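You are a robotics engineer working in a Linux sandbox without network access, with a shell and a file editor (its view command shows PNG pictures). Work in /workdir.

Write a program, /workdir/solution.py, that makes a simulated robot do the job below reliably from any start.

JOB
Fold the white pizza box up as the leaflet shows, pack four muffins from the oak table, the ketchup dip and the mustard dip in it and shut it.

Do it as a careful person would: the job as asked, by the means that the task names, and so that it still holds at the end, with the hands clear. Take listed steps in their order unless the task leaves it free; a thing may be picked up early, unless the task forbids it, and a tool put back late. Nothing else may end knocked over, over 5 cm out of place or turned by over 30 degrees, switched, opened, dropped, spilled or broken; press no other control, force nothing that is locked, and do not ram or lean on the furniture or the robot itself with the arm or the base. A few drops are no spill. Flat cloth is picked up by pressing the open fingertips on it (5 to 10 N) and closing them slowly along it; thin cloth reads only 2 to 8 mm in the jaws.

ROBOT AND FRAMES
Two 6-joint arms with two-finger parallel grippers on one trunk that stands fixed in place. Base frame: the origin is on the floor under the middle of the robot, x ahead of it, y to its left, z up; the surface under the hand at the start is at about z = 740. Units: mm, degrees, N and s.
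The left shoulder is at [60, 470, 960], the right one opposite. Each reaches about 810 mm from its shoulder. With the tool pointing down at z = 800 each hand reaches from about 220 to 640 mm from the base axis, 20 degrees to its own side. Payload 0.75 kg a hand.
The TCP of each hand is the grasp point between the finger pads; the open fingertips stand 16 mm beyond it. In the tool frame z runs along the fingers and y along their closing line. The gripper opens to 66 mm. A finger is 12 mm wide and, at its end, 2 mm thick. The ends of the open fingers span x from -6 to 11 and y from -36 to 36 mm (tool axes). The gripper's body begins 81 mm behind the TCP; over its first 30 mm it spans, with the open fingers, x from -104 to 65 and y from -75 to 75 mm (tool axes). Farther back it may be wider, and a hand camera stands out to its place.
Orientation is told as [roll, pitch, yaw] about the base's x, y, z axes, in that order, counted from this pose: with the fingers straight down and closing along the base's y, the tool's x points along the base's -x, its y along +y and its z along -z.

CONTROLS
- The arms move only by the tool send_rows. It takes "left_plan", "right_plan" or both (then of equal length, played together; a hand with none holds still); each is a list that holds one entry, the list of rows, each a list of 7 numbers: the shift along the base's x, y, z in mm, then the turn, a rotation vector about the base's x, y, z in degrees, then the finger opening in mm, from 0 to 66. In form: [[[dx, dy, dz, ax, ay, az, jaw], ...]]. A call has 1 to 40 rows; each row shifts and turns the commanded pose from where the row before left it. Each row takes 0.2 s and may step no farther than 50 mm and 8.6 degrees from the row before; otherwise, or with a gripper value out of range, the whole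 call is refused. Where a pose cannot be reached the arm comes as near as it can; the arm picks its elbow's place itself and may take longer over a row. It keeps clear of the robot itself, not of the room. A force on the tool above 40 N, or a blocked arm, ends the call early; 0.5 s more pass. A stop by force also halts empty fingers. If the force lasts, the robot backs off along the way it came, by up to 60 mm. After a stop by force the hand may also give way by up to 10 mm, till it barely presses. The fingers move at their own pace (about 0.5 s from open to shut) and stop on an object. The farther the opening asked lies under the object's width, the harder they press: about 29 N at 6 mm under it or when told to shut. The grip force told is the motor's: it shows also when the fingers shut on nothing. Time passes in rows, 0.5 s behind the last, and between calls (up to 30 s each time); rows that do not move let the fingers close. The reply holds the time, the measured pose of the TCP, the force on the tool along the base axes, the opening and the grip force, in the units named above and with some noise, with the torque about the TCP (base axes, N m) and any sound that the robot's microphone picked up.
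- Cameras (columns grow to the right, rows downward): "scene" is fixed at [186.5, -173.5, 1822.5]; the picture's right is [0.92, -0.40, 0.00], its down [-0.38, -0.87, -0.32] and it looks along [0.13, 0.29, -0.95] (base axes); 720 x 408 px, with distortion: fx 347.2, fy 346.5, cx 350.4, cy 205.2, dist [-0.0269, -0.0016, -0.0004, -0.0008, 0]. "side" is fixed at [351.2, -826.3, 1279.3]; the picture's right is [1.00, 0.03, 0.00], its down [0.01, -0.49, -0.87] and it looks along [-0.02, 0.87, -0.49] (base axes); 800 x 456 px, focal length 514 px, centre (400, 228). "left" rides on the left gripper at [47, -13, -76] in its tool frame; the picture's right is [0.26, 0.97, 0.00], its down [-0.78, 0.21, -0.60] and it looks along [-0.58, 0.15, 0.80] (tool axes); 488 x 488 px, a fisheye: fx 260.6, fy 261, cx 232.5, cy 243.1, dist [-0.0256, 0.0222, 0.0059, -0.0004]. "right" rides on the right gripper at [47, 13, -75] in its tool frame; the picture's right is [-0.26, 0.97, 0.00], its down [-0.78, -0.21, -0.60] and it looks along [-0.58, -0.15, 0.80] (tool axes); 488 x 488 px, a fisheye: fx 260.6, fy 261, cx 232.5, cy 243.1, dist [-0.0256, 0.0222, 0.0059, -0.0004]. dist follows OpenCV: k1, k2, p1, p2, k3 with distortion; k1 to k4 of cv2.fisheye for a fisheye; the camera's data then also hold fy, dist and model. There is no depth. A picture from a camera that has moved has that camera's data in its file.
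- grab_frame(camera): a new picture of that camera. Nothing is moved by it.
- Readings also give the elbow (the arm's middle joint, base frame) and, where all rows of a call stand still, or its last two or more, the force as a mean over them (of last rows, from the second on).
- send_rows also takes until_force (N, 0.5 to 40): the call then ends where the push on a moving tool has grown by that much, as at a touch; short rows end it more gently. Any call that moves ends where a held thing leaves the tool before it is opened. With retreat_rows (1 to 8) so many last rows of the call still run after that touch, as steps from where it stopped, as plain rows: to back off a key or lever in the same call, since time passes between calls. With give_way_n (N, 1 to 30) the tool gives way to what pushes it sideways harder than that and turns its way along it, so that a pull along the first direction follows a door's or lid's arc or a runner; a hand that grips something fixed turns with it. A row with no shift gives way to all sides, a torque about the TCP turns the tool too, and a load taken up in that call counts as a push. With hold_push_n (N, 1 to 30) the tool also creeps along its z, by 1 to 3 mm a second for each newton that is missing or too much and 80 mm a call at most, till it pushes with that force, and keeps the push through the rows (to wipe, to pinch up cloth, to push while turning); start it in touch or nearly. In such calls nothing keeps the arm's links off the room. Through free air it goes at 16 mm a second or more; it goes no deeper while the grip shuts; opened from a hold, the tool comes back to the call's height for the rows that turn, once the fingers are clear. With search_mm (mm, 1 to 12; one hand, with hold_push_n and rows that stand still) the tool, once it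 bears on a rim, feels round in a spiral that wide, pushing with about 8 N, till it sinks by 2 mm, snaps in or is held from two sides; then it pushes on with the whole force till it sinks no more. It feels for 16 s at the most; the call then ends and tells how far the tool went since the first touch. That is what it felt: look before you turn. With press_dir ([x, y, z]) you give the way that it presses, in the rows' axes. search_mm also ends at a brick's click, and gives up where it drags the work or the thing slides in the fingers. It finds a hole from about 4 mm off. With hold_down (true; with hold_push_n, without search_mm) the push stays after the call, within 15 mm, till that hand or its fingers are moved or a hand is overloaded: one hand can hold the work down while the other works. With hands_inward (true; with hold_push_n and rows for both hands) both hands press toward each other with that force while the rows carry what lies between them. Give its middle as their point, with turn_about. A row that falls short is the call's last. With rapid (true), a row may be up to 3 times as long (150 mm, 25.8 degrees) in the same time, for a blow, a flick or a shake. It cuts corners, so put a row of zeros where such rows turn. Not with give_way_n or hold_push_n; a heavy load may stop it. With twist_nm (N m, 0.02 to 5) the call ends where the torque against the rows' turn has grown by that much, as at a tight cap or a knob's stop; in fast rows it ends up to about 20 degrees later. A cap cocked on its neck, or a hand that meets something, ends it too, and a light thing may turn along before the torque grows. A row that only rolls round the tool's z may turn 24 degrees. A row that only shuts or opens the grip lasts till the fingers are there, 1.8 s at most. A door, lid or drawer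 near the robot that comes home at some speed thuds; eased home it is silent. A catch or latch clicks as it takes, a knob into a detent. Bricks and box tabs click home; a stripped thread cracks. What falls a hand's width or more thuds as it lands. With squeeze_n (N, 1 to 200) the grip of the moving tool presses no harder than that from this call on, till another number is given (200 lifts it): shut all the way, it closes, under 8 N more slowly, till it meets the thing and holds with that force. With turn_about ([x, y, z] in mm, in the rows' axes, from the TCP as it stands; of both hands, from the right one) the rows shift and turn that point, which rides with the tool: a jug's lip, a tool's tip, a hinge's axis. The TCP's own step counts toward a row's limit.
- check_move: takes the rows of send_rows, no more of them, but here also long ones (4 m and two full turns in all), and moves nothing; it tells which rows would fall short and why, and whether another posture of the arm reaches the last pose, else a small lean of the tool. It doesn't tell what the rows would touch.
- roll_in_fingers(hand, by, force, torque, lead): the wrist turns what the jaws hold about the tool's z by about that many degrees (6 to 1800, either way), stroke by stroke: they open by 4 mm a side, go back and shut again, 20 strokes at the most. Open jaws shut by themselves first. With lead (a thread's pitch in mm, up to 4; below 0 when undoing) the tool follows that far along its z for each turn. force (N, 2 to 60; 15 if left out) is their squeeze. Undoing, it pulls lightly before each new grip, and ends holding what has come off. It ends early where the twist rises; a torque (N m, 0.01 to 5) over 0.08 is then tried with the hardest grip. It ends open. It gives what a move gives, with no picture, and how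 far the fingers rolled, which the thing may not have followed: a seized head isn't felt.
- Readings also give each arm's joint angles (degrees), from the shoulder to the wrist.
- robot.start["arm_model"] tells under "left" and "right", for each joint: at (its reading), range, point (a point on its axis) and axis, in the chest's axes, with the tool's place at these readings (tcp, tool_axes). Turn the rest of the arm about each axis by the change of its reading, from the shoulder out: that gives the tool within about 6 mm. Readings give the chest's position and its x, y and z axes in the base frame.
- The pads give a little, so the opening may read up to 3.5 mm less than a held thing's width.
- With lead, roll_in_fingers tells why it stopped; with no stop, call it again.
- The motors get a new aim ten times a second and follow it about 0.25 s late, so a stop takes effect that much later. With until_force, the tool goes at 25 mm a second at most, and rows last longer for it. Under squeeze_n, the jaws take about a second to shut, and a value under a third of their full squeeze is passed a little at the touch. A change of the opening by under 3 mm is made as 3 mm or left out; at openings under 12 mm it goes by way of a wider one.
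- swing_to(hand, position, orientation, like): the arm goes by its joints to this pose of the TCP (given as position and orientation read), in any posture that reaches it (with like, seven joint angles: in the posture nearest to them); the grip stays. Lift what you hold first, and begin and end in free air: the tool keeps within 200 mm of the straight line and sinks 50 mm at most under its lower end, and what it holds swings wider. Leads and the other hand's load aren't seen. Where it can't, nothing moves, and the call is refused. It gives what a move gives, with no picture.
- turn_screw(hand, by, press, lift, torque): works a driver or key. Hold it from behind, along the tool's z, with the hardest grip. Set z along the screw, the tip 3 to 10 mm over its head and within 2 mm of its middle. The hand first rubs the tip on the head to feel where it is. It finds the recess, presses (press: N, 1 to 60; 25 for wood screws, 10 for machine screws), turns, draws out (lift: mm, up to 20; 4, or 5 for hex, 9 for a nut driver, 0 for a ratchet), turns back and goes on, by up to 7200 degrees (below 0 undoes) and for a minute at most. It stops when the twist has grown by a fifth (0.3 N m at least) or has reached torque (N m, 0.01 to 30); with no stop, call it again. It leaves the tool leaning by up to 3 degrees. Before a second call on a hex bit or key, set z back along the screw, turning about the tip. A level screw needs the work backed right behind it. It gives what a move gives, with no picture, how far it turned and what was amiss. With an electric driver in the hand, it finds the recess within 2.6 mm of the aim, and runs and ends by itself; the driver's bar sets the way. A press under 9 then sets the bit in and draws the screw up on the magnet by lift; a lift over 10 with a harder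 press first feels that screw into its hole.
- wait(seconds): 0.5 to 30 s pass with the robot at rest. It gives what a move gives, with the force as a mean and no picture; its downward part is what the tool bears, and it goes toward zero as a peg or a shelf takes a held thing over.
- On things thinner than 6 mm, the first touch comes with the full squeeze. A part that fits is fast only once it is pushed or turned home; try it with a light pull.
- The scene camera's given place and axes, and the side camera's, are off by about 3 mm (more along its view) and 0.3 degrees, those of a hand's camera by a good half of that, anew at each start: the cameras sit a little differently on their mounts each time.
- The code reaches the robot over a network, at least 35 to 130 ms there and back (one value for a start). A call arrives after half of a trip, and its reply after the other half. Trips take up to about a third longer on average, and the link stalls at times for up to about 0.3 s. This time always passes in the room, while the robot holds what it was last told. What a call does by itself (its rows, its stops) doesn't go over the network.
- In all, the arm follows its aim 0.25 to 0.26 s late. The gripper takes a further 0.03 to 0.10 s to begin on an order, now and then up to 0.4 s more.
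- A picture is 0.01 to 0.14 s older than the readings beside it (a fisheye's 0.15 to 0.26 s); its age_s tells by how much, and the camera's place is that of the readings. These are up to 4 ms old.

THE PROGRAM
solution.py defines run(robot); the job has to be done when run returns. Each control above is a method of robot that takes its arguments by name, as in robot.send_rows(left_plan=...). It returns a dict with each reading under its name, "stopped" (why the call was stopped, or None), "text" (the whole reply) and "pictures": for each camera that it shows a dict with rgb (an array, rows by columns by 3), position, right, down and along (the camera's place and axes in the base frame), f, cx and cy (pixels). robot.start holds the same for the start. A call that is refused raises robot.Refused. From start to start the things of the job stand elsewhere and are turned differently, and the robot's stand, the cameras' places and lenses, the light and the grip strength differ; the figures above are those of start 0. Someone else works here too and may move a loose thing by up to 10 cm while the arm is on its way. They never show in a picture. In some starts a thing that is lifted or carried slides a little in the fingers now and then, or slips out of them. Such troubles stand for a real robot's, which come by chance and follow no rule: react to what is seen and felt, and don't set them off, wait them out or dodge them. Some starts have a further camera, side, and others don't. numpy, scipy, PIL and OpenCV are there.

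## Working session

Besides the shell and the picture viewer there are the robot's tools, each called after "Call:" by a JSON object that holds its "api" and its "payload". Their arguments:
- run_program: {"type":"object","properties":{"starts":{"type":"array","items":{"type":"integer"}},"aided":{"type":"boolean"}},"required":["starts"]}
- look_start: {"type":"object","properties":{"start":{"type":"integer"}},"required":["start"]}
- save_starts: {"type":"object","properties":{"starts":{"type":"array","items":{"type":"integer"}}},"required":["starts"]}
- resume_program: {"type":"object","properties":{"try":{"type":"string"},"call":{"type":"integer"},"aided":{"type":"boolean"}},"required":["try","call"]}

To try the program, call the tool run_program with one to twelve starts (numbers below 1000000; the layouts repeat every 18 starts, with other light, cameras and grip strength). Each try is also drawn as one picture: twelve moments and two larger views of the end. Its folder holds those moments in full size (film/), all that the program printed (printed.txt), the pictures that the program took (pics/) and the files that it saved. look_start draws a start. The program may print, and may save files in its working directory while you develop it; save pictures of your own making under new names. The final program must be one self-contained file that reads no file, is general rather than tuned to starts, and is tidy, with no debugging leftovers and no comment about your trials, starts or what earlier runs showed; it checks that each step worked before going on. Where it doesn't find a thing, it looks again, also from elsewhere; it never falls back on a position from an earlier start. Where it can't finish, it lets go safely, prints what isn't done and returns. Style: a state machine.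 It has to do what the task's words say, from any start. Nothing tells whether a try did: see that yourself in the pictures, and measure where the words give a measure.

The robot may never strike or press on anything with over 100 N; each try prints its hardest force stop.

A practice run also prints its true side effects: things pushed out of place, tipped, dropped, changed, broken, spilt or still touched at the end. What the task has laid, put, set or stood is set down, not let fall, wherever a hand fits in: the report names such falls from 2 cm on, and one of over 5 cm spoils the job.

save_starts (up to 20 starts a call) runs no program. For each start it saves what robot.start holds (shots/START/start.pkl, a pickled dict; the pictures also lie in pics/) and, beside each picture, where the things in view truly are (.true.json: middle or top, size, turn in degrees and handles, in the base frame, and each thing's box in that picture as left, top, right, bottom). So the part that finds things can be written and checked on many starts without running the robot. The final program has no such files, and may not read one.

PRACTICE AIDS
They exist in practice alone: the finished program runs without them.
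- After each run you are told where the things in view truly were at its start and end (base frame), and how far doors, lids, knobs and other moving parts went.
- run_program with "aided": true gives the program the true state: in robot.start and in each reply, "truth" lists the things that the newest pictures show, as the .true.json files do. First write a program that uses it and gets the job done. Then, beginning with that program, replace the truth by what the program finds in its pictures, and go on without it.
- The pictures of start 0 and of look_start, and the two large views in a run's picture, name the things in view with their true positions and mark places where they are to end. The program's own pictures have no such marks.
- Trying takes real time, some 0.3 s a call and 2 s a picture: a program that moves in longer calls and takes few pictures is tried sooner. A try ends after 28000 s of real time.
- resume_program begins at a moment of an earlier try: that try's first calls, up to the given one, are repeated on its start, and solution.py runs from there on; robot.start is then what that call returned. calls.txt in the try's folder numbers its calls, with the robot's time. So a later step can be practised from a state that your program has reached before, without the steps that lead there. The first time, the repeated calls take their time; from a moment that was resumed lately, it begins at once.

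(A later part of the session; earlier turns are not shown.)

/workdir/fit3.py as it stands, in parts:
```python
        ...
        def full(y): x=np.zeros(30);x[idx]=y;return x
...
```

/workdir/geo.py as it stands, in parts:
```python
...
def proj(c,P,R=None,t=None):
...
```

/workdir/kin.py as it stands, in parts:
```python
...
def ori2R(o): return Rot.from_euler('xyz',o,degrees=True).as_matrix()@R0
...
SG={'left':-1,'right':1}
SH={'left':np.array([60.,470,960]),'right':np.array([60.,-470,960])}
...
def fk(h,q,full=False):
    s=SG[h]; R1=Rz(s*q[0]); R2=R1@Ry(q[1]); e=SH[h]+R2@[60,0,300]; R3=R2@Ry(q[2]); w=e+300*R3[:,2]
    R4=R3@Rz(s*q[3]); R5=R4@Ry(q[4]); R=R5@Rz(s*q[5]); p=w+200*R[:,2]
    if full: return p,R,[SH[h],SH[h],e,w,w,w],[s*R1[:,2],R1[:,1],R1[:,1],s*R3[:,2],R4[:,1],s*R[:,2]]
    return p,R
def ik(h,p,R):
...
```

Call:
{"api": "run_program", "payload": {"starts": [0]}}

```text
start 0: the program ran to its end; ended at 29 s after 29 calls; force stops 0; side effects: none; picture: runs/004_start0/film.png
truly, at the start (base frame, mm): white pizza box middle [354.0, 143.0, 741.0], turned 165.0 degrees; muffin middle [364.0, 443.0, 756.0], turned 12.0 degrees; white pizza box inside top [353.0, 141.0, 743.0], turned 165.0 degrees; muffin middle [558.0, 417.0, 756.0], turned 88.0 degrees; muffin middle [282.0, 470.0, 756.0], turned -60.0 degrees; muffin middle [441.0, 409.0, 756.0], turned 64.0 degrees; ketchup dip middle [370.0, -350.0, 755.0], turned 75.0 degrees; mustard dip middle [498.0, -168.0, 755.0], turned -37.0 degrees; white pizza box back wall middle [321.0, 22.0, 741.0], turned to -0.0 degrees (shut 90.0, open 0.0); white pizza box left back ear middle [437.0, -7.0, 741.0], turned to 0.0 degrees (shut 90.0, open 0.0); white pizza box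 lid middle [289.0, -94.0, 741.0], turned to 0.0 degrees (shut 90.0, open 0.0); white pizza box left lid wing middle [394.0, -127.0, 741.0], turned to 0.0 degrees (shut 90.0, open 0.0); white pizza box left side middle [470.0, 111.0, 741.0], turned to 0.0 degrees (shut 90.0, open 0.0); white pizza box right back ear middle [206.0, 56.0, 741.0], turned to 0.0 degrees (shut 90.0, open 0.0); white pizza box right lid wing middle [183.0, -69.0, 741.0], turned to 0.0 degrees (shut 90.0, open 0.0); white pizza box right side middle [238.0, 174.0, 741.0], turned to 0.0 degrees (shut 90.0, open 0.0)
truly, at the end (base frame, mm): white pizza box middle [354.0, 143.0, 741.0], turned 165.0 degrees; muffin middle [364.0, 443.0, 756.0], turned 12.0 degrees; white pizza box inside top [353.0, 141.0, 743.0], turned 165.0 degrees; muffin middle [558.0, 417.0, 756.0], turned 88.0 degrees; muffin middle [282.0, 470.0, 756.0], turned -60.0 degrees; muffin middle [441.0, 409.0, 756.0], turned 64.0 degrees; ketchup dip middle [370.0, -350.0, 755.0], turned 75.0 degrees; mustard dip middle [498.0, -168.0, 755.0], turned -37.0 degrees; white pizza box inner wall middle [404.0, 324.0, 741.0], turned to -0.0 degrees (shut 90.0, open 0.0); white pizza box right front ear middle [270.0, 292.0, 741.0], turned to -0.0 degrees (shut 90.0, open 0.0); white pizza box wall top middle [395.0, 294.0, 741.0], turned to -0.0 degrees (shut 90.0, open 0.0); white pizza box front wall middle [387.0, 263.0, 741.0], turned to -0.0 degrees (shut 90.0, open 0.0); spindle middle [475.0, -780.0, 824.0], turned -90.0 degrees; white pizza box left front ear middle [502.0, 229.0, 741.0], turned to -0.0 degrees (shut 90.0, open 0.0); white pizza box right side middle [238.0, 174.0, 741.0], turned to 0.0 degrees (shut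 90.0, open 0.0); spindle holder middle [475.0, -780.0, 754.0], turned -90.0 degrees
truly, parts that move: white pizza box back wall turns from 90 (shut) to 0 (open) degrees: -0 at the start, -0 to -0 on the way, -0 at the end; white pizza box left back ear turns from 90 (shut) to 0 (open) degrees: 0 at the start, 0 to 0 on the way, 0 at the end; white pizza box lid turns from 90 (shut) to 0 (open) degrees: 0 at the start, 0 to 0 on the way, 0 at the end; white pizza box left lid wing turns from 90 (shut) to 0 (open) degrees: 0 at the start, 0 to 0 on the way, 0 at the end; white pizza box left side turns from 90 (shut) to 0 (open) degrees: 0 at the start, 0 to 0 on the way, 0 at the end; white pizza box right back ear turns from 90 (shut) to 0 (open) degrees: 0 at the start, 0 to 0 on the way, 0 at the end; white pizza box right lid wing turns from 90 (shut) to 0 (open) degrees: 0 at the start, 0 to 0 on the way, 0 at the end; white pizza box right side turns from 90 (shut) to 0 (open) degrees: 0 at the start, 0 to 0 on the way, 0 at the end
left cmd [ 330.  480. 1000.] [0. 0. 0.] got [329.4, 477.7, 999.4] [-0.1, 1.1, -0.2] [8.3, -0.4, 2.2] None 1.6
[ 14.18650288 -12.89004794 111.02679243 -28.48879245  88.99677931
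  14.97223341]
right cmd [ 350. -400. 1000.] [0. 0. 0.] got [351.9, -397.4, 1005.2] [0.7, 0.4, 0.1] [6.5, 2.1, 0.4] None 4.5
right cmd [ 342.4 -497.  1048.9] [-29.3   0.    1.5] got [343.7, -497.0, 1052.0] [-28.0, 0.5, 2.0] [5.3, -0.1, 0.3] None 6.8
right cmd [ 342.4 -497.  1048.9] [-21.6 -20.2 -39.6] got [342.8, -496.1, 1055.2] [-21.4, -19.7, -38.6] [4.5, -0.4, -0.9] None 9.8
right cmd [ 342.4 -497.  1048.9] [ -0.  -29.3 -88.5] got [342.6, -497.0, 1057.4] [0.1, -30.1, -87.6] [2.9, 0.4, 0.3] None 12.8
right cmd [ 342.4 -497.  1048.9] [ -0.  -29.3 -88.5] got [342.4, -497.1, 1057.2] [0.1, -30.1, -87.6] [3.4, 1.2, 1.1] None 15.1
right cmd [ 342.4 -497.  1048.9] [-21.6 -20.2 -39.6] got [342.6, -496.4, 1055.7] [-21.6, -20.3, -38.7] [3.6, 0.7, 0.5] None 18.1
right cmd [ 342.4 -497.  1048.9] [-29.3   0.    1.5] got [341.6, -496.8, 1055.6] [-28.2, 0.4, 2.0] [-2.3, -0.1, -4.7] None 21.0
right cmd [ 342.4 -497.  1048.9] [-21.6  20.2  42.6] got [340.3, -497.0, 1058.6] [-19.9, 19.7, 43.0] [-4.2, -0.4, -3.6] None 24.0
right cmd [ 342.4 -497.  1048.9] [ 0.  29.3 91.5] got [338.9, -497.4, 1058.7] [2.0, 28.1, 91.6] [-5.3, -3.1, -3.3] None 26.9
right cmd [ 342.4 -497.  1048.9] [ 0.  29.3 91.5] got [339.0, -497.2, 1059.1] [2.0, 28.1, 91.5] [-4.0, -2.4, -3.4] None 29.0
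```

```bash
cd /workdir; python3 - <<'E'
import pickle
from geo import *
from kin import *
L=[l for l in pickle.load(open('runs/004_start0/log.pkl','rb')) if l['cam']=='side']
out=[]
for k,pl in ((0,'y'),(5,'y'),(2,'x'),(7,'x')):
    l=L[k];p=np.array(l['read']['right_position']);R=ori2R(l['read']['right_orientation'])
    a=np.arange(-130,130,.4);z=np.arange(-210,40,.4);Z,A=np.meshgrid(z,a,indexing='ij')
    P=np.stack([0*A,A,Z] if pl=='y' else [A,0*A,Z],-1)@R.T+p
    uv=proj(l['pic'],P).astype(np.float32); im=cv2.remap(l['pic']['rgb'],uv[...,0],uv[...,1],cv2.INTER_CUBIC)
    im=(255*(im/255.)**.55).astype(np.uint8)
    for v in range(-120,130,20):
        x=int((v+130)/.4); cv2.line(im,(x,610),(x,625),(255,0,0),1); cv2.putText(im,str(v),(x-10,605),0,.35,(0,0,255))
    for v in range(-200,40,20):
        y=int((v+210)/.4); cv2.line(im,(0,y),(12,y),(255,0,0),1); cv2.putText(im,str(v),(12,y+4),0,.35,(0,0,255))
        for u in range(-120,130,20): cv2.circle(im,(int((u+130)/.4),y),1,(255,0,0))
    cv2.putText(im,pl,(320,14),0,.6,(0,255,0));out.append(im)
cv2.imwrite('tmp/m.png',np.vstack([np.hstack(out[:2]),np.hstack(out[2:])])[...,::-1])
E
```

```text
(no output)
```

View /workdir/tmp/m.png

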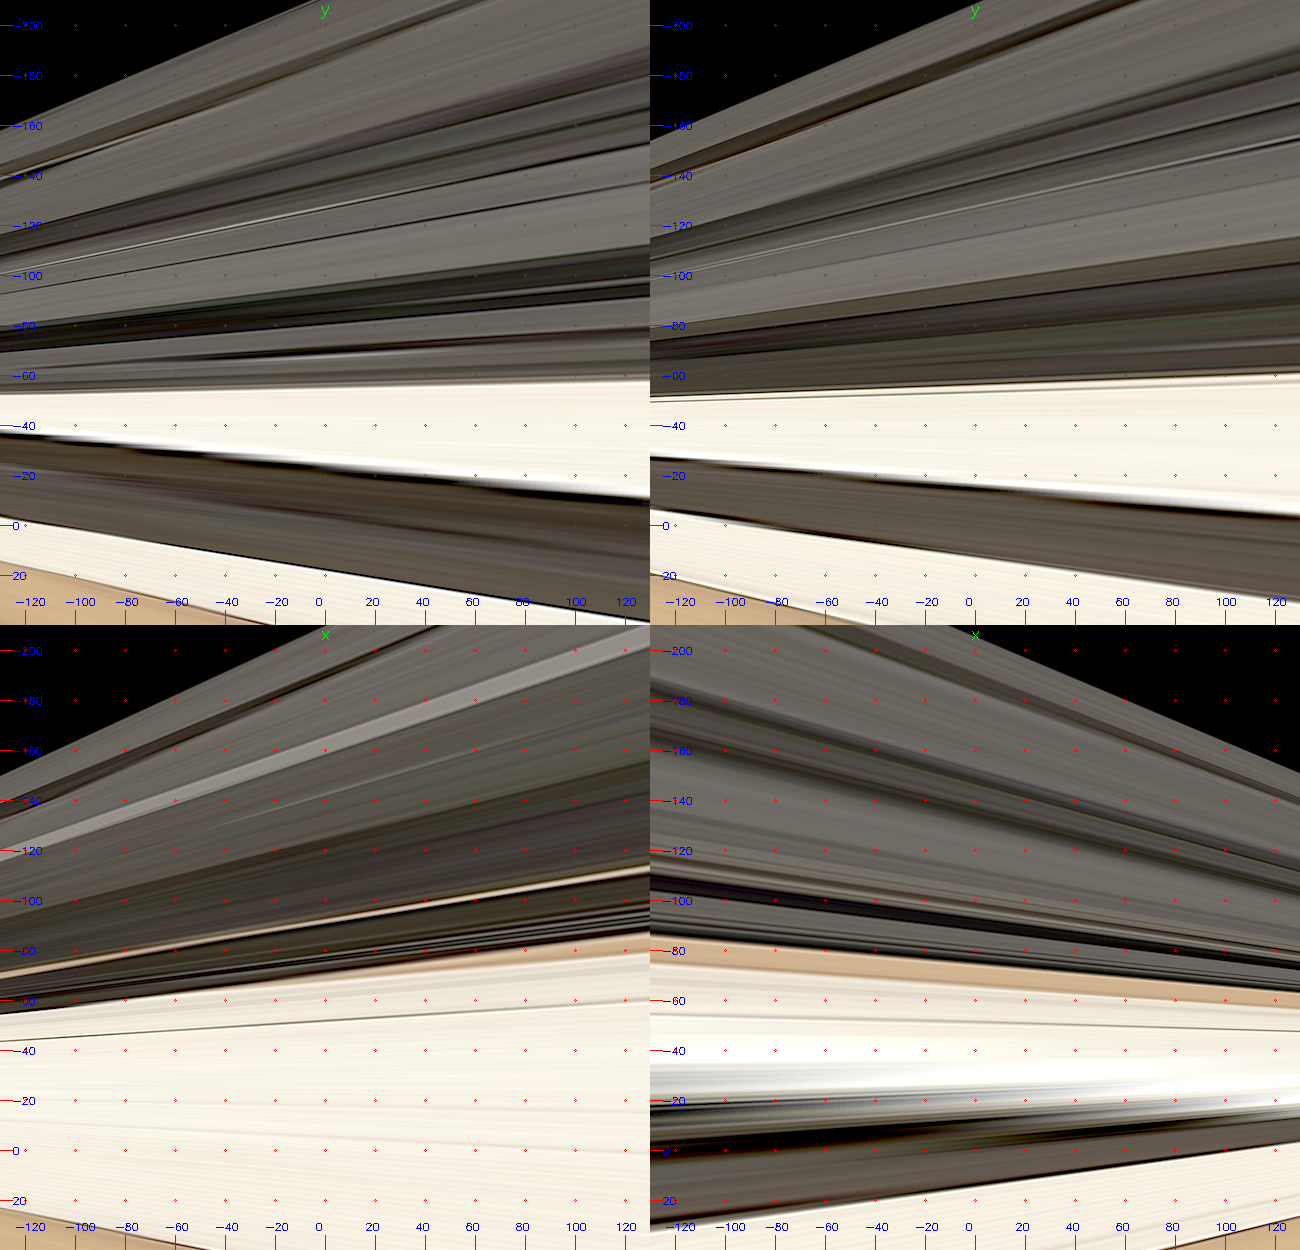

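```bash
cd /workdir; python3 - <<'E'
import pickle
from geo import *
from kin import *
L=[l for l in pickle.load(open('runs/004_start0/log.pkl','rb')) if l['cam']=='side']
out=[]
for k,pl in ((0,'x'),(5,'x'),(2,'y'),(7,'y')):
    l=L[k];p=np.array(l['read']['right_position']);R=ori2R(l['read']['right_orientation'])
    a=np.arange(-130,130,.4);z=np.arange(-210,40,.4);Z,A=np.meshgrid(z,a,indexing='ij')
    P=np.stack([0*A,A,Z] if pl=='y' else [A,0*A,Z],-1)@R.T+p
    uv=proj(l['pic'],P).astype(np.float32); im=cv2.remap(l['pic']['rgb'],uv[...,0],uv[...,1],cv2.INTER_CUBIC)
    im=(255*(im/255.)**.55).astype(np.uint8)
    for v in range(-120,130,20):
        x=int((v+130)/.4); cv2.line(im,(x,610),(x,625),(255,0,0),1); cv2.putText(im,str(v),(x-10,605),0,.35,(0,0,255))
    for v in range(-200,40,20):
        y=int((v+210)/.4); cv2.line(im,(0,y),(12,y),(255,0,0),1); cv2.putText(im,str(v),(12,y+4),0,.35,(0,0,255))
        for u in range(-120,130,20): cv2.circle(im,(int((u+130)/.4),y),1,(255,0,0))
    cv2.putText(im,pl,(320,14),0,.6,(0,255,0));out.append(im)
cv2.imwrite('tmp/m.png',np.vstack([np.hstack(out[:2]),np.hstack(out[2:])])[...,::-1])
E
```

```text
(no output)
```

View /workdir/tmp/m.png

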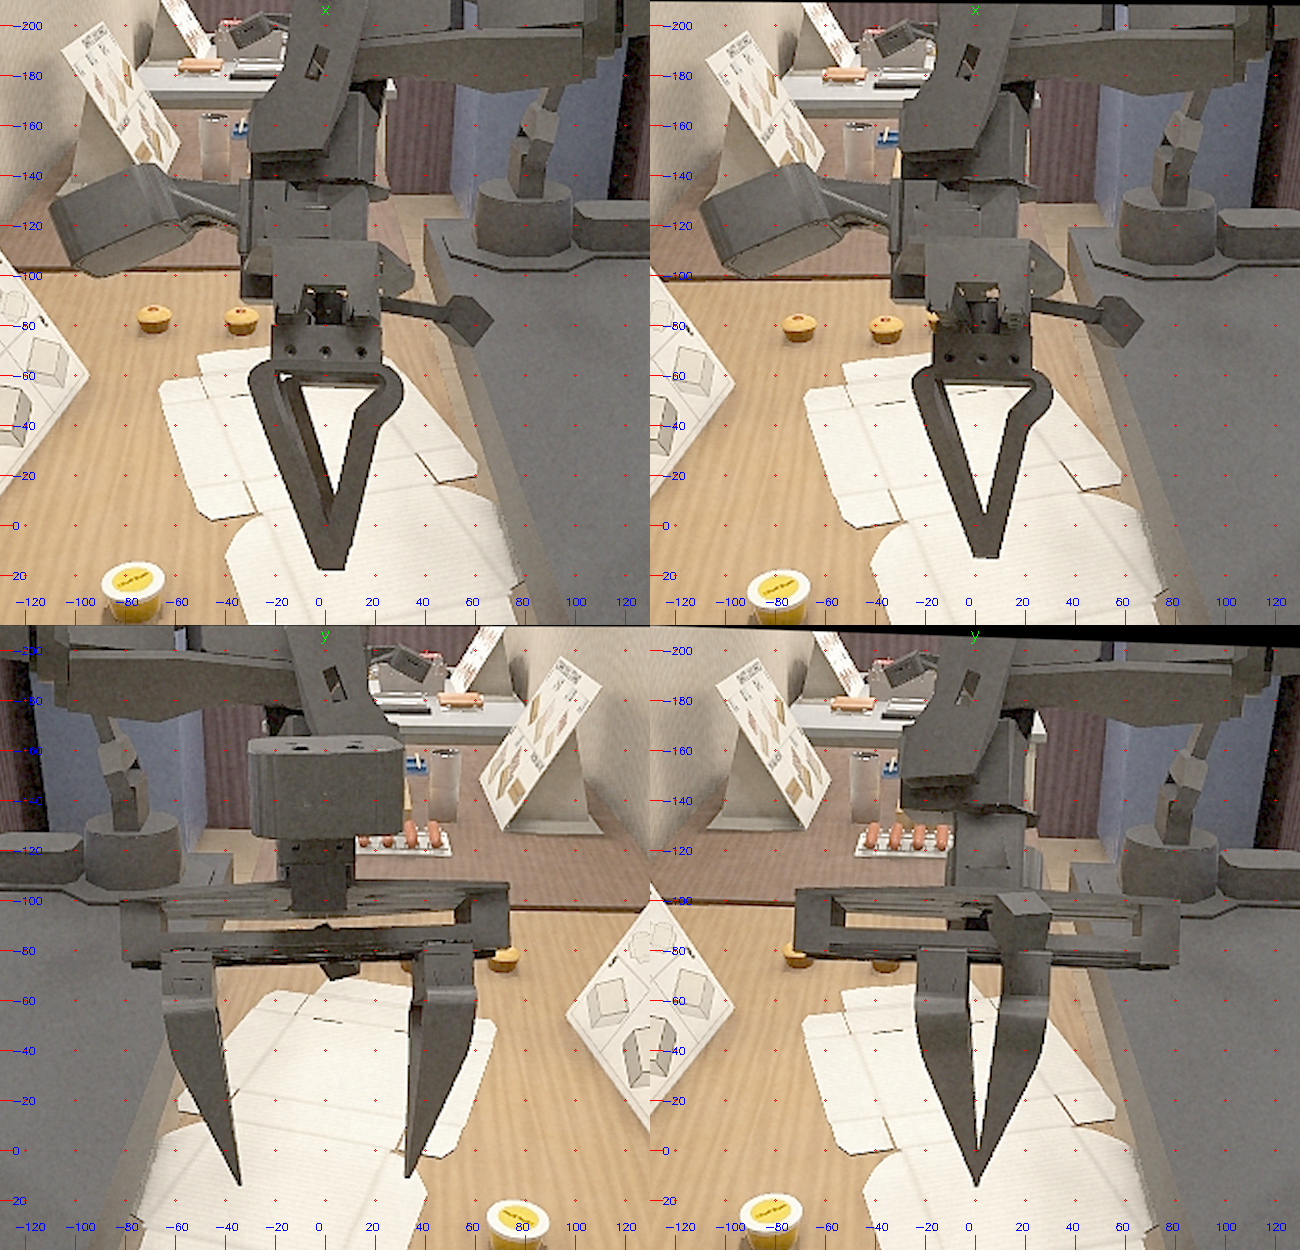

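```bash
cd /workdir
python3 - <<'E'
import pickle
from kin import *
np.set_printoptions(precision=2,suppress=True,linewidth=200)
log=pickle.load(open('runs/003_start12/log.pkl','rb'))
def grav(h,q):
    p,R,pts,ax=fk(h,q,True); e,w=pts[2],pts[3]
    ms=[((SH[h]+e)/2,.8,1),((e+w)/2,.6,2),(w+R[:,2]*70,1.0,4)]
    return np.array([sum(np.dot(np.cross((c-pts[j])/1e3,[0,0,-9.8*m]),ax[j]) for c,m,k in ms if k>=j) for j in range(6)])
for h in SG:
    prev=None
    for l in [l for l in log if l['cam']==h][:20]:
        r=l['read'];q=ik(h,np.array(r[h+'_position']),ori2R(r[h+'_orientation']));qc=ik(h,*l['cmd'][h])
        if prev is not None: print(h[0],(q-prev).round(0),qc-q,grav(h,q)[1:5])
        prev=q
E
```

```text
l [  -7.   14.  -27.   34.    4. -144.] [ 0.32  0.33 -0.54 -0.88 -1.2   0.76] [ 7.31  3.41 -0.22  0.06]
l [ 14.  -7.  15. -32.  10.  95.] [ 0.28 -0.55 -0.46 -0.25  0.34  0.46] [ 6.14  2.83  0.   -0.1 ]
l [   8.    3.  -16.    7.   -4. -127.] [ 0.38 -0.18  0.8  -0.77 -2.42  0.46] [ 7.06  3.53 -0.06  0.1 ]
l [-21.   9. -11.  -8.  18.   9.] [ 0.13 -0.24 -0.01 -1.06 -1.34  0.33] [ 7.62  3.38  0.01 -0.09]
l [ 21.  -1.   1.  -9. -22.  67.] [ 0.48  0.15 -0.6  -1.97 -0.6   1.75] [7.82 3.63 0.09 0.16]
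l [-6. -3.  2. 11.  4. -6.] [ 0.22 -1.85 -0.06 -1.09  0.04  0.85] [ 7.58  3.6  -0.01  0.13]
l [  3. -19.  30.   2.   5.  17.] [ 0.07 -0.22 -0.4  -0.5  -0.42  0.43] [ 5.37  3.03 -0.02 -0.06]
l [ 17.  13. -18. -40. -19. 103.] [ 0.01  0.87 -1.45  0.58  0.53 -0.45] [7.07 3.55 0.23 0.13]
l [-4.  4. -3. 10. -6. 12.] [-0.36  0.65 -1.    1.63 -0.63 -1.48] [7.41 3.56 0.15 0.23]
l [-12.  -9.   8.  31.  32. -40.] [-0.24 -1.32 -0.03  0.71  0.37 -0.54] [ 6.3   3.22 -0.04 -0.07]
l [ -3.  26. -39.  -4.   8. -81.] [ 0.29  1.17 -2.28 -0.92  0.91  0.29] [ 8.65  3.64 -0.01 -0.01]
l [ 13. -33.  64. -22. -47.  93.] [ 0.54 -0.65 -0.37  0.18  0.06  0.14] [5.15 2.79 0.08 0.16]
l [-14.  22. -39.  28.  12. -63.] [ 0.28  1.46 -2.9  -1.05  1.42  1.08] [ 7.79  3.54 -0.04  0.25]
l [ -9. -22.  28.  -2.   7.  12.] [ 0.24 -1.17 -0.32 -0.42  0.46  0.58] [ 5.54  3.16 -0.03  0.1 ]
l [ 22.  22. -30.  -2.  14. -40.] [ 0.41  0.78 -1.56 -0.95  0.3   0.58] [ 7.63  3.35 -0.02  0.02]
l [-16.   3.  -1.  -3.   3.  99.] [-0.48  0.56 -0.93  1.07  0.05 -0.71] [ 7.69  3.22  0.01 -0.04]
l [  3. -20.  34. -13. -27.  39.] [-0.25 -1.22  0.32  1.18 -1.31 -1.22] [5.62 2.81 0.07 0.1 ]
l [  12.   10.  -19.   10.   14. -152.] [ 0.61  0.64 -0.52 -1.11 -0.49  1.33] [6.84 3.15 0.03 0.06]
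l [-18.  -5.   4.   8.   1. -55.] [ 0.19 -1.91  0.9  -0.92 -1.64  1.  ] [ 6.43  3.15 -0.03  0.04]
r [ -3.  20. -27.  17. -10. 144.] [ 0.6   1.95 -3.48 -1.66  0.91  1.71] [ 9.28  3.83 -0.19  0.21]
r [  7.  -9.   7. -21.  17. -14.] [ 0.92 -1.06 -1.17 -1.63  0.6   0.94] [ 8.67  3.71 -0.02  0.08]
r [-20.  -4.  10.  20.  -9. -59.] [ 0.74 -0.57 -0.19 -1.5  -2.01  1.18] [ 8.32  3.59 -0.19  0.09]
r [ 16. -23.  52. -92. -28.  67.] [ 1.43  1.02  0.2  -7.07  1.51  8.45] [ 5.41  2.49  0.18 -0.15]
r [-19.  17. -52.  80.  51. -58.] [ 0.86  0.83 -0.36 -1.36 -1.6   1.18] [ 7.84  3.47 -0.1  -0.12]
r [ 25.  13. -28. -10.   5. 119.] [ 0.34  2.87 -4.5   0.37  1.9   0.04] [9.01 3.82 0.01 0.01]
r [-11. -22.  50.   3. -36. -79.] [ 0.69 -0.78 -0.37 -1.74 -0.75  1.76] [ 6.99  3.31 -0.02  0.11]
r [ 15.  34. -62.   8.  30. -84.] [ 0.56 -0.07  0.73 -0.68 -2.93 -0.18] [ 9.6   3.89 -0.12  0.08]
r [ -6. -23.  45.  -6. -23. -18.] [ 0.54 -1.92  1.55 -0.58 -3.9   0.48] [ 8.    3.49 -0.04  0.09]
r [ -1.  -1.   0.  -1.   5. 115.] [ 0.62 -0.51 -1.79 -1.34  0.41  1.62] [ 7.92  3.46 -0.03  0.05]
r [ -3.   4. -12.  -3.  21.  75.] [-0.25  1.89 -2.65  0.79  0.86 -0.21] [ 8.25  3.54 -0.   -0.1 ]
r [   4.    4.   -5.    0.   -4. -174.] [ 0.46  0.09  0.45 -0.6  -3.12  0.33] [ 8.56  3.6  -0.   -0.05]
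r [ -3. -12.  15. -11. -18.  41.] [ 0.66 -1.68  0.91 -2.41 -2.09  2.55] [7.86 3.72 0.11 0.13]
r [-1.  6. -7. 12. 12. 61.] [ 0.52  1.74 -2.36 -1.05  0.66  1.18] [ 8.18  3.6  -0.01  0.  ]
r [  8.  12. -18.   7. -24. -85.] [ 0.71  0.38 -0.27 -1.69 -2.64  1.45] [ 9.33  4.06 -0.06  0.34]
r [ -6. -19.  43.  -2.  -7. -10.] [ 0.64 -1.36  0.75 -2.21 -3.12  1.85] [ 7.23  3.15 -0.03  0.15]
r [ -9.  24. -50.  22.  22. -33.] [ 0.08 -1.17  2.8   1.17 -4.24 -1.69] [ 9.45  3.94 -0.27  0.16]
r [  2. -33.  59. -27. -15. 174.] [ 0.11  0.61 -2.22 -0.08  1.22  0.29] [ 6.36  3.02 -0.    0.05]
r [   4.    8.  -15.    3.   10. -167.] [ 0.71  0.61  0.18 -0.55 -3.1   0.38] [ 7.25  3.27 -0.03  0.02]
```

```bash
cd /workdir; cat > exp.py <<'E'
def run(robot):
    rng=np.random.default_rng(1); H=('left','right')
    cp={h:np.array(robot.start[h+'_position']) for h in H}; cR={h:ori2R(robot.start[h+'_orientation']) for h in H}
    q={h:ik(h,cp[h],cR[h]) for h in H}; log=[]
    def mv(Q,n,hold=0):
        plan={}
        for h in H:
            rows=[]
            for t in np.linspace(0,1,n+1)[1:]:
                p,R=fk(h,q[h]+(Q[h]-q[h])*t); rows.append([*map(float,p-cp[h]),*map(float,Rot.from_matrix(R@cR[h].T).as_rotvec(degrees=True)),66.]); cp[h],cR[h]=p,R
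            plan[h+'_plan']=[rows+[[0,0,0,0,0,0,66]]*hold]; q[h]=Q[h]
        r=robot.send_rows(**plan); rec(r)
    def rec(r): log.append(dict(t=r['time_s'],st=r['stopped'],**{h:(q[h].copy(),ik(h,np.array(r[h+'_position']),ori2R(r[h+'_orientation'])),r[h+'_force'],r[h+'_ft_torque']) for h in H}))
    for q0 in ([20,15,100,0,55,0],[20,40,65,0,65,0]):
        q0=np.array(q0,float)
        if q0[1]>30: q0[0]=35
        mv({h:q0 for h in H},16)
        for k in range(6):
            for sg in(1,-1):
                d=np.array([1,-1,1,1,-1,1])*sg if k%2 else np.array([1,1,-1,-1,-1,1])*sg
                if k<2:
                    for i in range(12): mv({h:q[h]+d*0.5 for h in H},1)
                else: mv({h:q[h]+d*6 for h in H},[2,2,12,12][k-2])
                if k in(1,3):
                    for w in(1,5): rec(robot.wait(seconds=w))
    pickle.dump(log,open('log.pkl','wb'))
E
cat kin.py base.py exp.py > solution.py
```

```text
(no output)
```

Call:
{"api": "run_program", "payload": {"starts": [12,4]}}

```text
start 12: the program ran to its end; ended at 171 s after 130 calls; force stops 0; side effects: none; picture: runs/005_start12/film.png
truly, at the start (base frame, mm): white pizza box middle [385.0, 121.0, 741.0], turned -164.0 degrees; muffin middle [571.0, 278.0, 756.0], turned 50.0 degrees; white pizza box inside top [385.0, 119.0, 743.0], turned -164.0 degrees; muffin middle [573.0, 392.0, 756.0], turned 145.0 degrees; muffin middle [393.0, 402.0, 756.0], turned 9.0 degrees; muffin middle [299.0, 394.0, 756.0], turned -26.0 degrees; ketchup dip middle [334.0, -292.0, 755.0], turned -6.0 degrees; mustard dip middle [317.0, -419.0, 755.0], turned 23.0 degrees; white pizza box left front ear middle [466.0, 272.0, 741.0], turned to -0.0 degrees (shut 90.0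, open 0.0); white pizza box inner wall middle [333.0, 302.0, 741.0], turned to -0.0 degrees (shut 90.0, open 0.0); white pizza box wall top middle [341.0, 272.0, 741.0], turned to -0.0 degrees (shut 90.0, open 0.0); white pizza box right back ear middle [304.0, -30.0, 741.0], turned to 0.0 degrees (shut 90.0, open 0.0); white pizza box front wall middle [350.0, 241.0, 741.0], turned to -0.0 degrees (shut 90.0, open 0.0); white pizza box right side middle [270.0, 87.0, 741.0], turned to 0.0 degrees (shut 90.0, open 0.0); white pizza box back wall middle [420.0, 0.0, 741.0], turned to -0.0 degrees (shut 90.0, open 0.0); white pizza box right lid wing middle [349.0, -149.0, 741.0], turned to 0.0 degrees (shut 90.0, open 0.0)
truly, at the end (base frame, mm): white pizza box middle [385.0, 121.0, 741.0], turned -164.0 degrees; muffin middle [571.0, 278.0, 756.0], turned 50.0 degrees; white pizza box inside top [385.0, 119.0, 743.0], turned -164.0 degrees; muffin middle [573.0, 392.0, 756.0], turned 145.0 degrees; muffin middle [393.0, 402.0, 756.0], turned 9.0 degrees; muffin middle [299.0, 394.0, 756.0], turned -26.0 degrees; ketchup dip middle [334.0, -292.0, 755.0], turned -6.0 degrees; mustard dip middle [317.0, -419.0, 755.0], turned 23.0 degrees; white pizza box left side middle [500.0, 154.0, 741.0], turned to 0.0 degrees (shut 90.0, open 0.0); white pizza box lid middle [453.0, -115.0, 741.0], turned to 0.0 degrees (shut 90.0, open 0.0); white pizza box left lid wing middle [559.0, -88.0, 741.0], turned to 0.0 degrees (shut 90.0, open 0.0); white pizza box lid flap middle [485.0, -226.0, 741.0], turned to 0.0 degrees (shut 90.0, open 0.0); white pizza box left back ear middle [534.0, 36.0, 741.0], turned to 0.0 degrees (shut 90.0, open 0.0); white pizza box left front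 ear middle [466.0, 272.0, 741.0], turned to -0.0 degrees (shut 90.0, open 0.0); white pizza box right lid wing middle [349.0, -149.0, 741.0], turned to 0.0 degrees (shut 90.0, open 0.0); white pizza box back wall middle [420.0, 0.0, 741.0], turned to -0.0 degrees (shut 90.0, open 0.0)
truly, parts that move: white pizza box left front ear turns from 90 (shut) to 0 (open) degrees: -0 at the start, -0 to -0 on the way, -0 at the end; white pizza box inner wall turns from 90 (shut) to 0 (open) degrees: -0 at the start, -0 to -0 on the way, -0 at the end; white pizza box wall top turns from 90 (shut) to 0 (open) degrees: -0 at the start, -0 to -0 on the way, -0 at the end; white pizza box right back ear turns from 90 (shut) to 0 (open) degrees: 0 at the start, 0 to 0 on the way, 0 at the end; white pizza box front wall turns from 90 (shut) to 0 (open) degrees: -0 at the start, -0 to -0 on the way, -0 at the end; white pizza box right side turns from 90 (shut) to 0 (open) degrees: 0 at the start, 0 to 0 on the way, 0 at the end; white pizza box back wall turns from 90 (shut) to 0 (open) degrees: -0 at the start, -0 to -0 on the way, -0 at the end; white pizza box right lid wing turns from 90 (shut) to 0 (open) degrees: 0 at the start, 0 to 0 on the way, 0 at the end

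start 4: the program ran to its end; ended at 179 s after 130 calls; force stops 0; side effects: none; picture: runs/005_start4/film.png
truly, at the start (base frame, mm): white pizza box middle [400.0, 115.0, 741.0], turned 175.0 degrees; muffin middle [606.0, 378.0, 756.0], turned 129.0 degrees; white pizza box inside top [400.0, 113.0, 743.0], turned 175.0 degrees; muffin middle [495.0, 370.0, 756.0], turned 60.0 degrees; muffin middle [330.0, 407.0, 756.0], turned -29.0 degrees; muffin middle [416.0, 418.0, 756.0], turned 14.0 degrees; ketchup dip middle [380.0, -469.0, 755.0], turned 65.0 degrees; mustard dip middle [643.0, -231.0, 755.0], turned -150.0 degrees; white pizza box inner wall middle [417.0, 303.0, 741.0], turned to -0.0 degrees (shut 90.0, open 0.0); white pizza box wall top middle [414.0, 271.0, 741.0], turned to -0.0 degrees (shut 90.0, open 0.0); white pizza box front wall middle [411.0, 240.0, 741.0], turned to -0.0 degrees (shut 90.0, open 0.0); white pizza box right front ear middle [291.0, 247.0, 741.0], turned to -0.0 degrees (shut 90.0, open 0.0); white pizza box right back ear middle [270.0, 3.0, 741.0], turned to 0.0 degrees (shut 90.0, open 0.0); white pizza box right lid wing middle [270.0, -124.0, 741.0], turned to 0.0 degrees (shut 90.0, open 0.0); white pizza box left front ear middle [530.0, 227.0, 741.0], turned to -0.0 degrees (shut 90.0, open 0.0); white pizza box back wall middle [389.0, -10.0, 741.0], turned to -0.0 degrees (shut 90.0, open 0.0)
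truly, at the end (base frame, mm): white pizza box middle [400.0, 115.0, 741.0], turned 175.0 degrees; muffin middle [606.0, 378.0, 756.0], turned 129.0 degrees; white pizza box inside top [400.0, 113.0, 743.0], turned 175.0 degrees; muffin middle [495.0, 370.0, 756.0], turned 60.0 degrees; muffin middle [330.0, 407.0, 756.0], turned -29.0 degrees; muffin middle [416.0, 418.0, 756.0], turned 14.0 degrees; ketchup dip middle [380.0, -469.0, 755.0], turned 65.0 degrees; mustard dip middle [643.0, -231.0, 755.0], turned -150.0 degrees; white pizza box left side middle [520.0, 104.0, 741.0], turned to 0.0 degrees (shut 90.0, open 0.0); white pizza box left lid wing middle [488.0, -143.0, 741.0], turned to 0.0 degrees (shut 90.0, open 0.0); white pizza box left front ear middle [530.0, 227.0, 741.0], turned to -0.0 degrees (shut 90.0, open 0.0); white pizza box left back ear middle [509.0, -18.0, 741.0], turned to 0.0 degrees (shut 90.0, open 0.0); white pizza box lid middle [379.0, -130.0, 741.0], turned to 0.0 degrees (shut 90.0, open 0.0); white pizza box front wall middle [411.0, 240.0, 741.0], turned to -0.0 degrees (shut 90.0, open 0.0); white pizza box wall top middle [414.0, 271.0, 741.0], turned to -0.0 degrees (shut 90.0, open 0.0); white pizza box lid flap middle [369.0, -245.0, 741.0], turned to 0.0 degrees (shut 90.0, open 0.0)
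truly, parts that move: white pizza box inner wall turns from 90 (shut) to 0 (open) degrees: -0 at the start, -0 to -0 on the way, -0 at the end; white pizza box wall top turns from 90 (shut) to 0 (open) degrees: -0 at the start, -0 to -0 on the way, -0 at the end; white pizza box front wall turns from 90 (shut) to 0 (open) degrees: -0 at the start, -0 to -0 on the way, -0 at the end; white pizza box right front ear turns from 90 (shut) to 0 (open) degrees: -0 at the start, -0 to -0 on the way, -0 at the end; white pizza box right back ear turns from 90 (shut) to 0 (open) degrees: 0 at the start, 0 to 0 on the way, 0 at the end; white pizza box right lid wing turns from 90 (shut) to 0 (open) degrees: 0 at the start, 0 to 0 on the way, 0 at the end; white pizza box left front ear turns from 90 (shut) to 0 (open) degrees: -0 at the start, -0 to -0 on the way, -0 at the end; white pizza box back wall turns from 90 (shut) to 0 (open) degrees: -0 at the start, -0 to -0 on the way, -0 at the end
```

```bash
cd /workdir; python3 -c "import matplotlib" ; python3 -c "import mujoco"; which gcc g++; python3 - <<'E'
import pickle,cv2
from kin import *
W,Hh=1500,150
im=np.full((Hh*6,W,3),255,np.uint8)
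for run,cols in(('005_start12',[(0,0,255),(255,0,0)]),('005_start4',[(0,160,255),(0,160,0)])):
  log=pickle.load(open(f'runs/{run}/log.pkl','rb'))
  for h,c in zip(SG,cols):
    E=np.array([l[h][0]-l[h][1] for l in log])
    for j in range(6):
        pts=np.array([(int(20+i*11),int(Hh*(j+.5)-E[i,j]*20)) for i in range(len(E))])
        cv2.polylines(im,[pts],False,c,1)
        for v in range(-3,4): cv2.line(im,(0,int(Hh*(j+.5)-v*20)),(W if v==0 else 15,int(Hh*(j+.5)-v*20)),(150,150,150))
cv2.imwrite('tmp/m.png',im)
E
```

```text
Traceback (most recent call last):
  File "<string>", line 1, in <module>
    import matplotlib
ModuleNotFoundError: No module named 'matplotlib'
which: no gcc in (/usr/local/sbin:/usr/local/bin:/usr/sbin:/usr/bin:/sbin:/bin)
which: no g++ in (/usr/local/sbin:/usr/local/bin:/usr/sbin:/usr/bin:/sbin:/bin)
```

View /workdir/tmp/m.png

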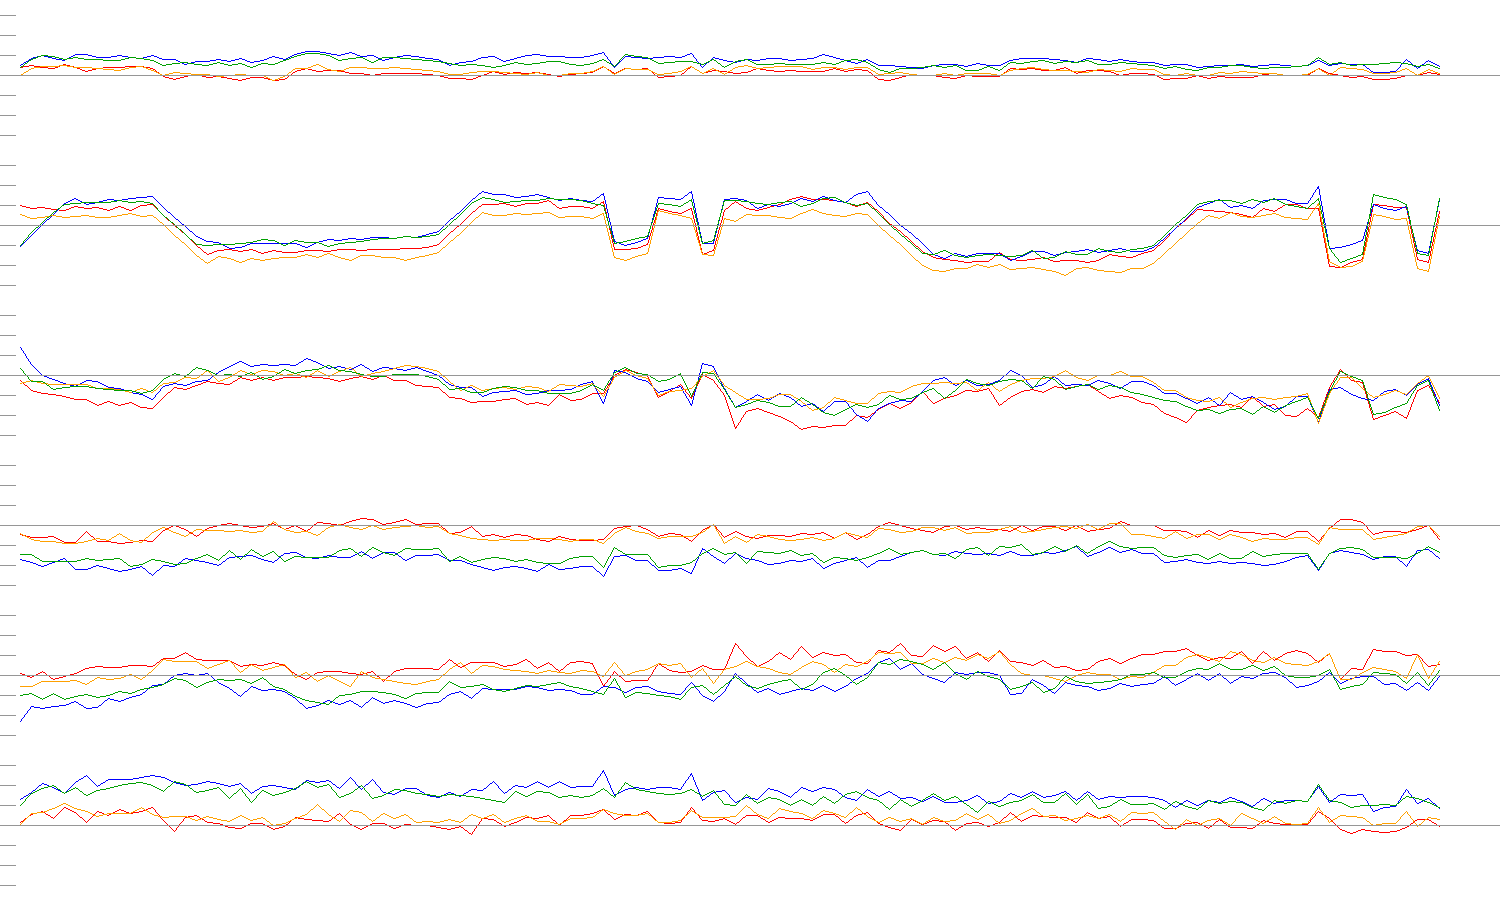

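```bash
cd /workdir
python3 - <<'E'
import pickle
from geo import *
from kin import *
np.set_printoptions(precision=2,suppress=True,linewidth=200)
ims=[]
for s in range(18):
    d=pickle.load(open(f'shots/{s}/start.pkl','rb'))
    for h in SG:
        c=d['pictures'][h];p=np.array(d[h+'_position']);R=ori2R(d[h+'_orientation'])
        if s<7: print(s,h,R.T@(c['position']-p),R.T@c['along'],c['f'],c['fy'],c['cx'],c['cy'],c['dist'],c['rgb'].shape,d[h+'_width'])
        if s in(3,7,12) :
            im=cv2.resize(c['rgb'][130:290,110:370],None,fx=3,fy=3,interpolation=cv2.INTER_CUBIC)
            im=(255*(im/255.)**.6).astype(np.uint8)
            for sg in(1,-1):
                P=np.array([[-2,33*sg,16],[9,33*sg,16],[25,36*sg,-40],[-21,36*sg,-40]])@R.T+p
                for u in proj(c,P): cv2.circle(im,(int((u[0]-110+.5)*3),int((u[1]-130+.5)*3)),2,(255,0,0),-1)
            ims.append(im)
cv2.imwrite('tmp/m.png',np.vstack([np.hstack(ims[i:i+2]) for i in(0,2)])[...,::-1])
E
```

```text
0 left [ 47.97 -13.19 -75.32] [-0.58  0.15  0.8 ] 260.6 261.0 232.5 243.1 [-0.03  0.02  0.01 -0.  ] (488, 488, 3) 65.9
0 right [ 47.44  11.63 -75.76] [-0.58 -0.15  0.8 ] 260.6 261.0 232.5 243.1 [-0.03  0.02  0.01 -0.  ] (488, 488, 3) 65.9
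1 left [ 47.82 -12.98 -75.06] [-0.58  0.15  0.8 ] 260.6 261.0 232.5 243.1 [-0.03  0.02  0.01 -0.  ] (488, 488, 3) 65.9
1 right [ 47.43  11.81 -75.5 ] [-0.58 -0.16  0.8 ] 260.6 261.0 232.5 243.1 [-0.03  0.02  0.01 -0.  ] (488, 488, 3) 65.9
2 left [ 46.73 -13.19 -75.17] [-0.58  0.15  0.8 ] 260.6 261.0 232.5 243.1 [-0.03  0.02  0.01 -0.  ] (488, 488, 3) 66.0
2 right [ 46.64  11.73 -75.57] [-0.58 -0.15  0.8 ] 260.6 261.0 232.5 243.1 [-0.03  0.02  0.01 -0.  ] (488, 488, 3) 66.0
3 left [ 47.72 -11.88 -75.02] [-0.58  0.15  0.8 ] 260.6 261.0 232.5 243.1 [-0.03  0.02  0.01 -0.  ] (488, 488, 3) 66.0
3 right [ 48.04  12.89 -75.85] [-0.58 -0.15  0.8 ] 260.6 261.0 232.5 243.1 [-0.03  0.02  0.01 -0.  ] (488, 488, 3) 66.0
4 left [ 46.97 -13.22 -75.1 ] [-0.58  0.15  0.8 ] 260.6 261.0 232.5 243.1 [-0.03  0.02  0.01 -0.  ] (488, 488, 3) 66.1
4 right [ 46.93  11.77 -75.92] [-0.58 -0.15  0.8 ] 260.6 261.0 232.5 243.1 [-0.03  0.02  0.01 -0.  ] (488, 488, 3) 66.1
5 left [ 46.73 -13.19 -75.14] [-0.58  0.15  0.8 ] 260.6 261.0 232.5 243.1 [-0.03  0.02  0.01 -0.  ] (488, 488, 3) 66.0
5 right [ 46.48  11.92 -75.86] [-0.58 -0.15  0.8 ] 260.6 261.0 232.5 243.1 [-0.03  0.02  0.01 -0.  ] (488, 488, 3) 66.0
6 left [ 47.97 -12.5  -75.08] [-0.58  0.15  0.8 ] 260.6 261.0 232.5 243.1 [-0.03  0.02  0.01 -0.  ] (488, 488, 3) 66.0
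6 right [ 47.94  12.39 -75.75] [-0.58 -0.15  0.8 ] 260.6 261.0 232.5 243.1 [-0.03  0.02  0.01 -0.  ] (488, 488, 3) 66.0
```

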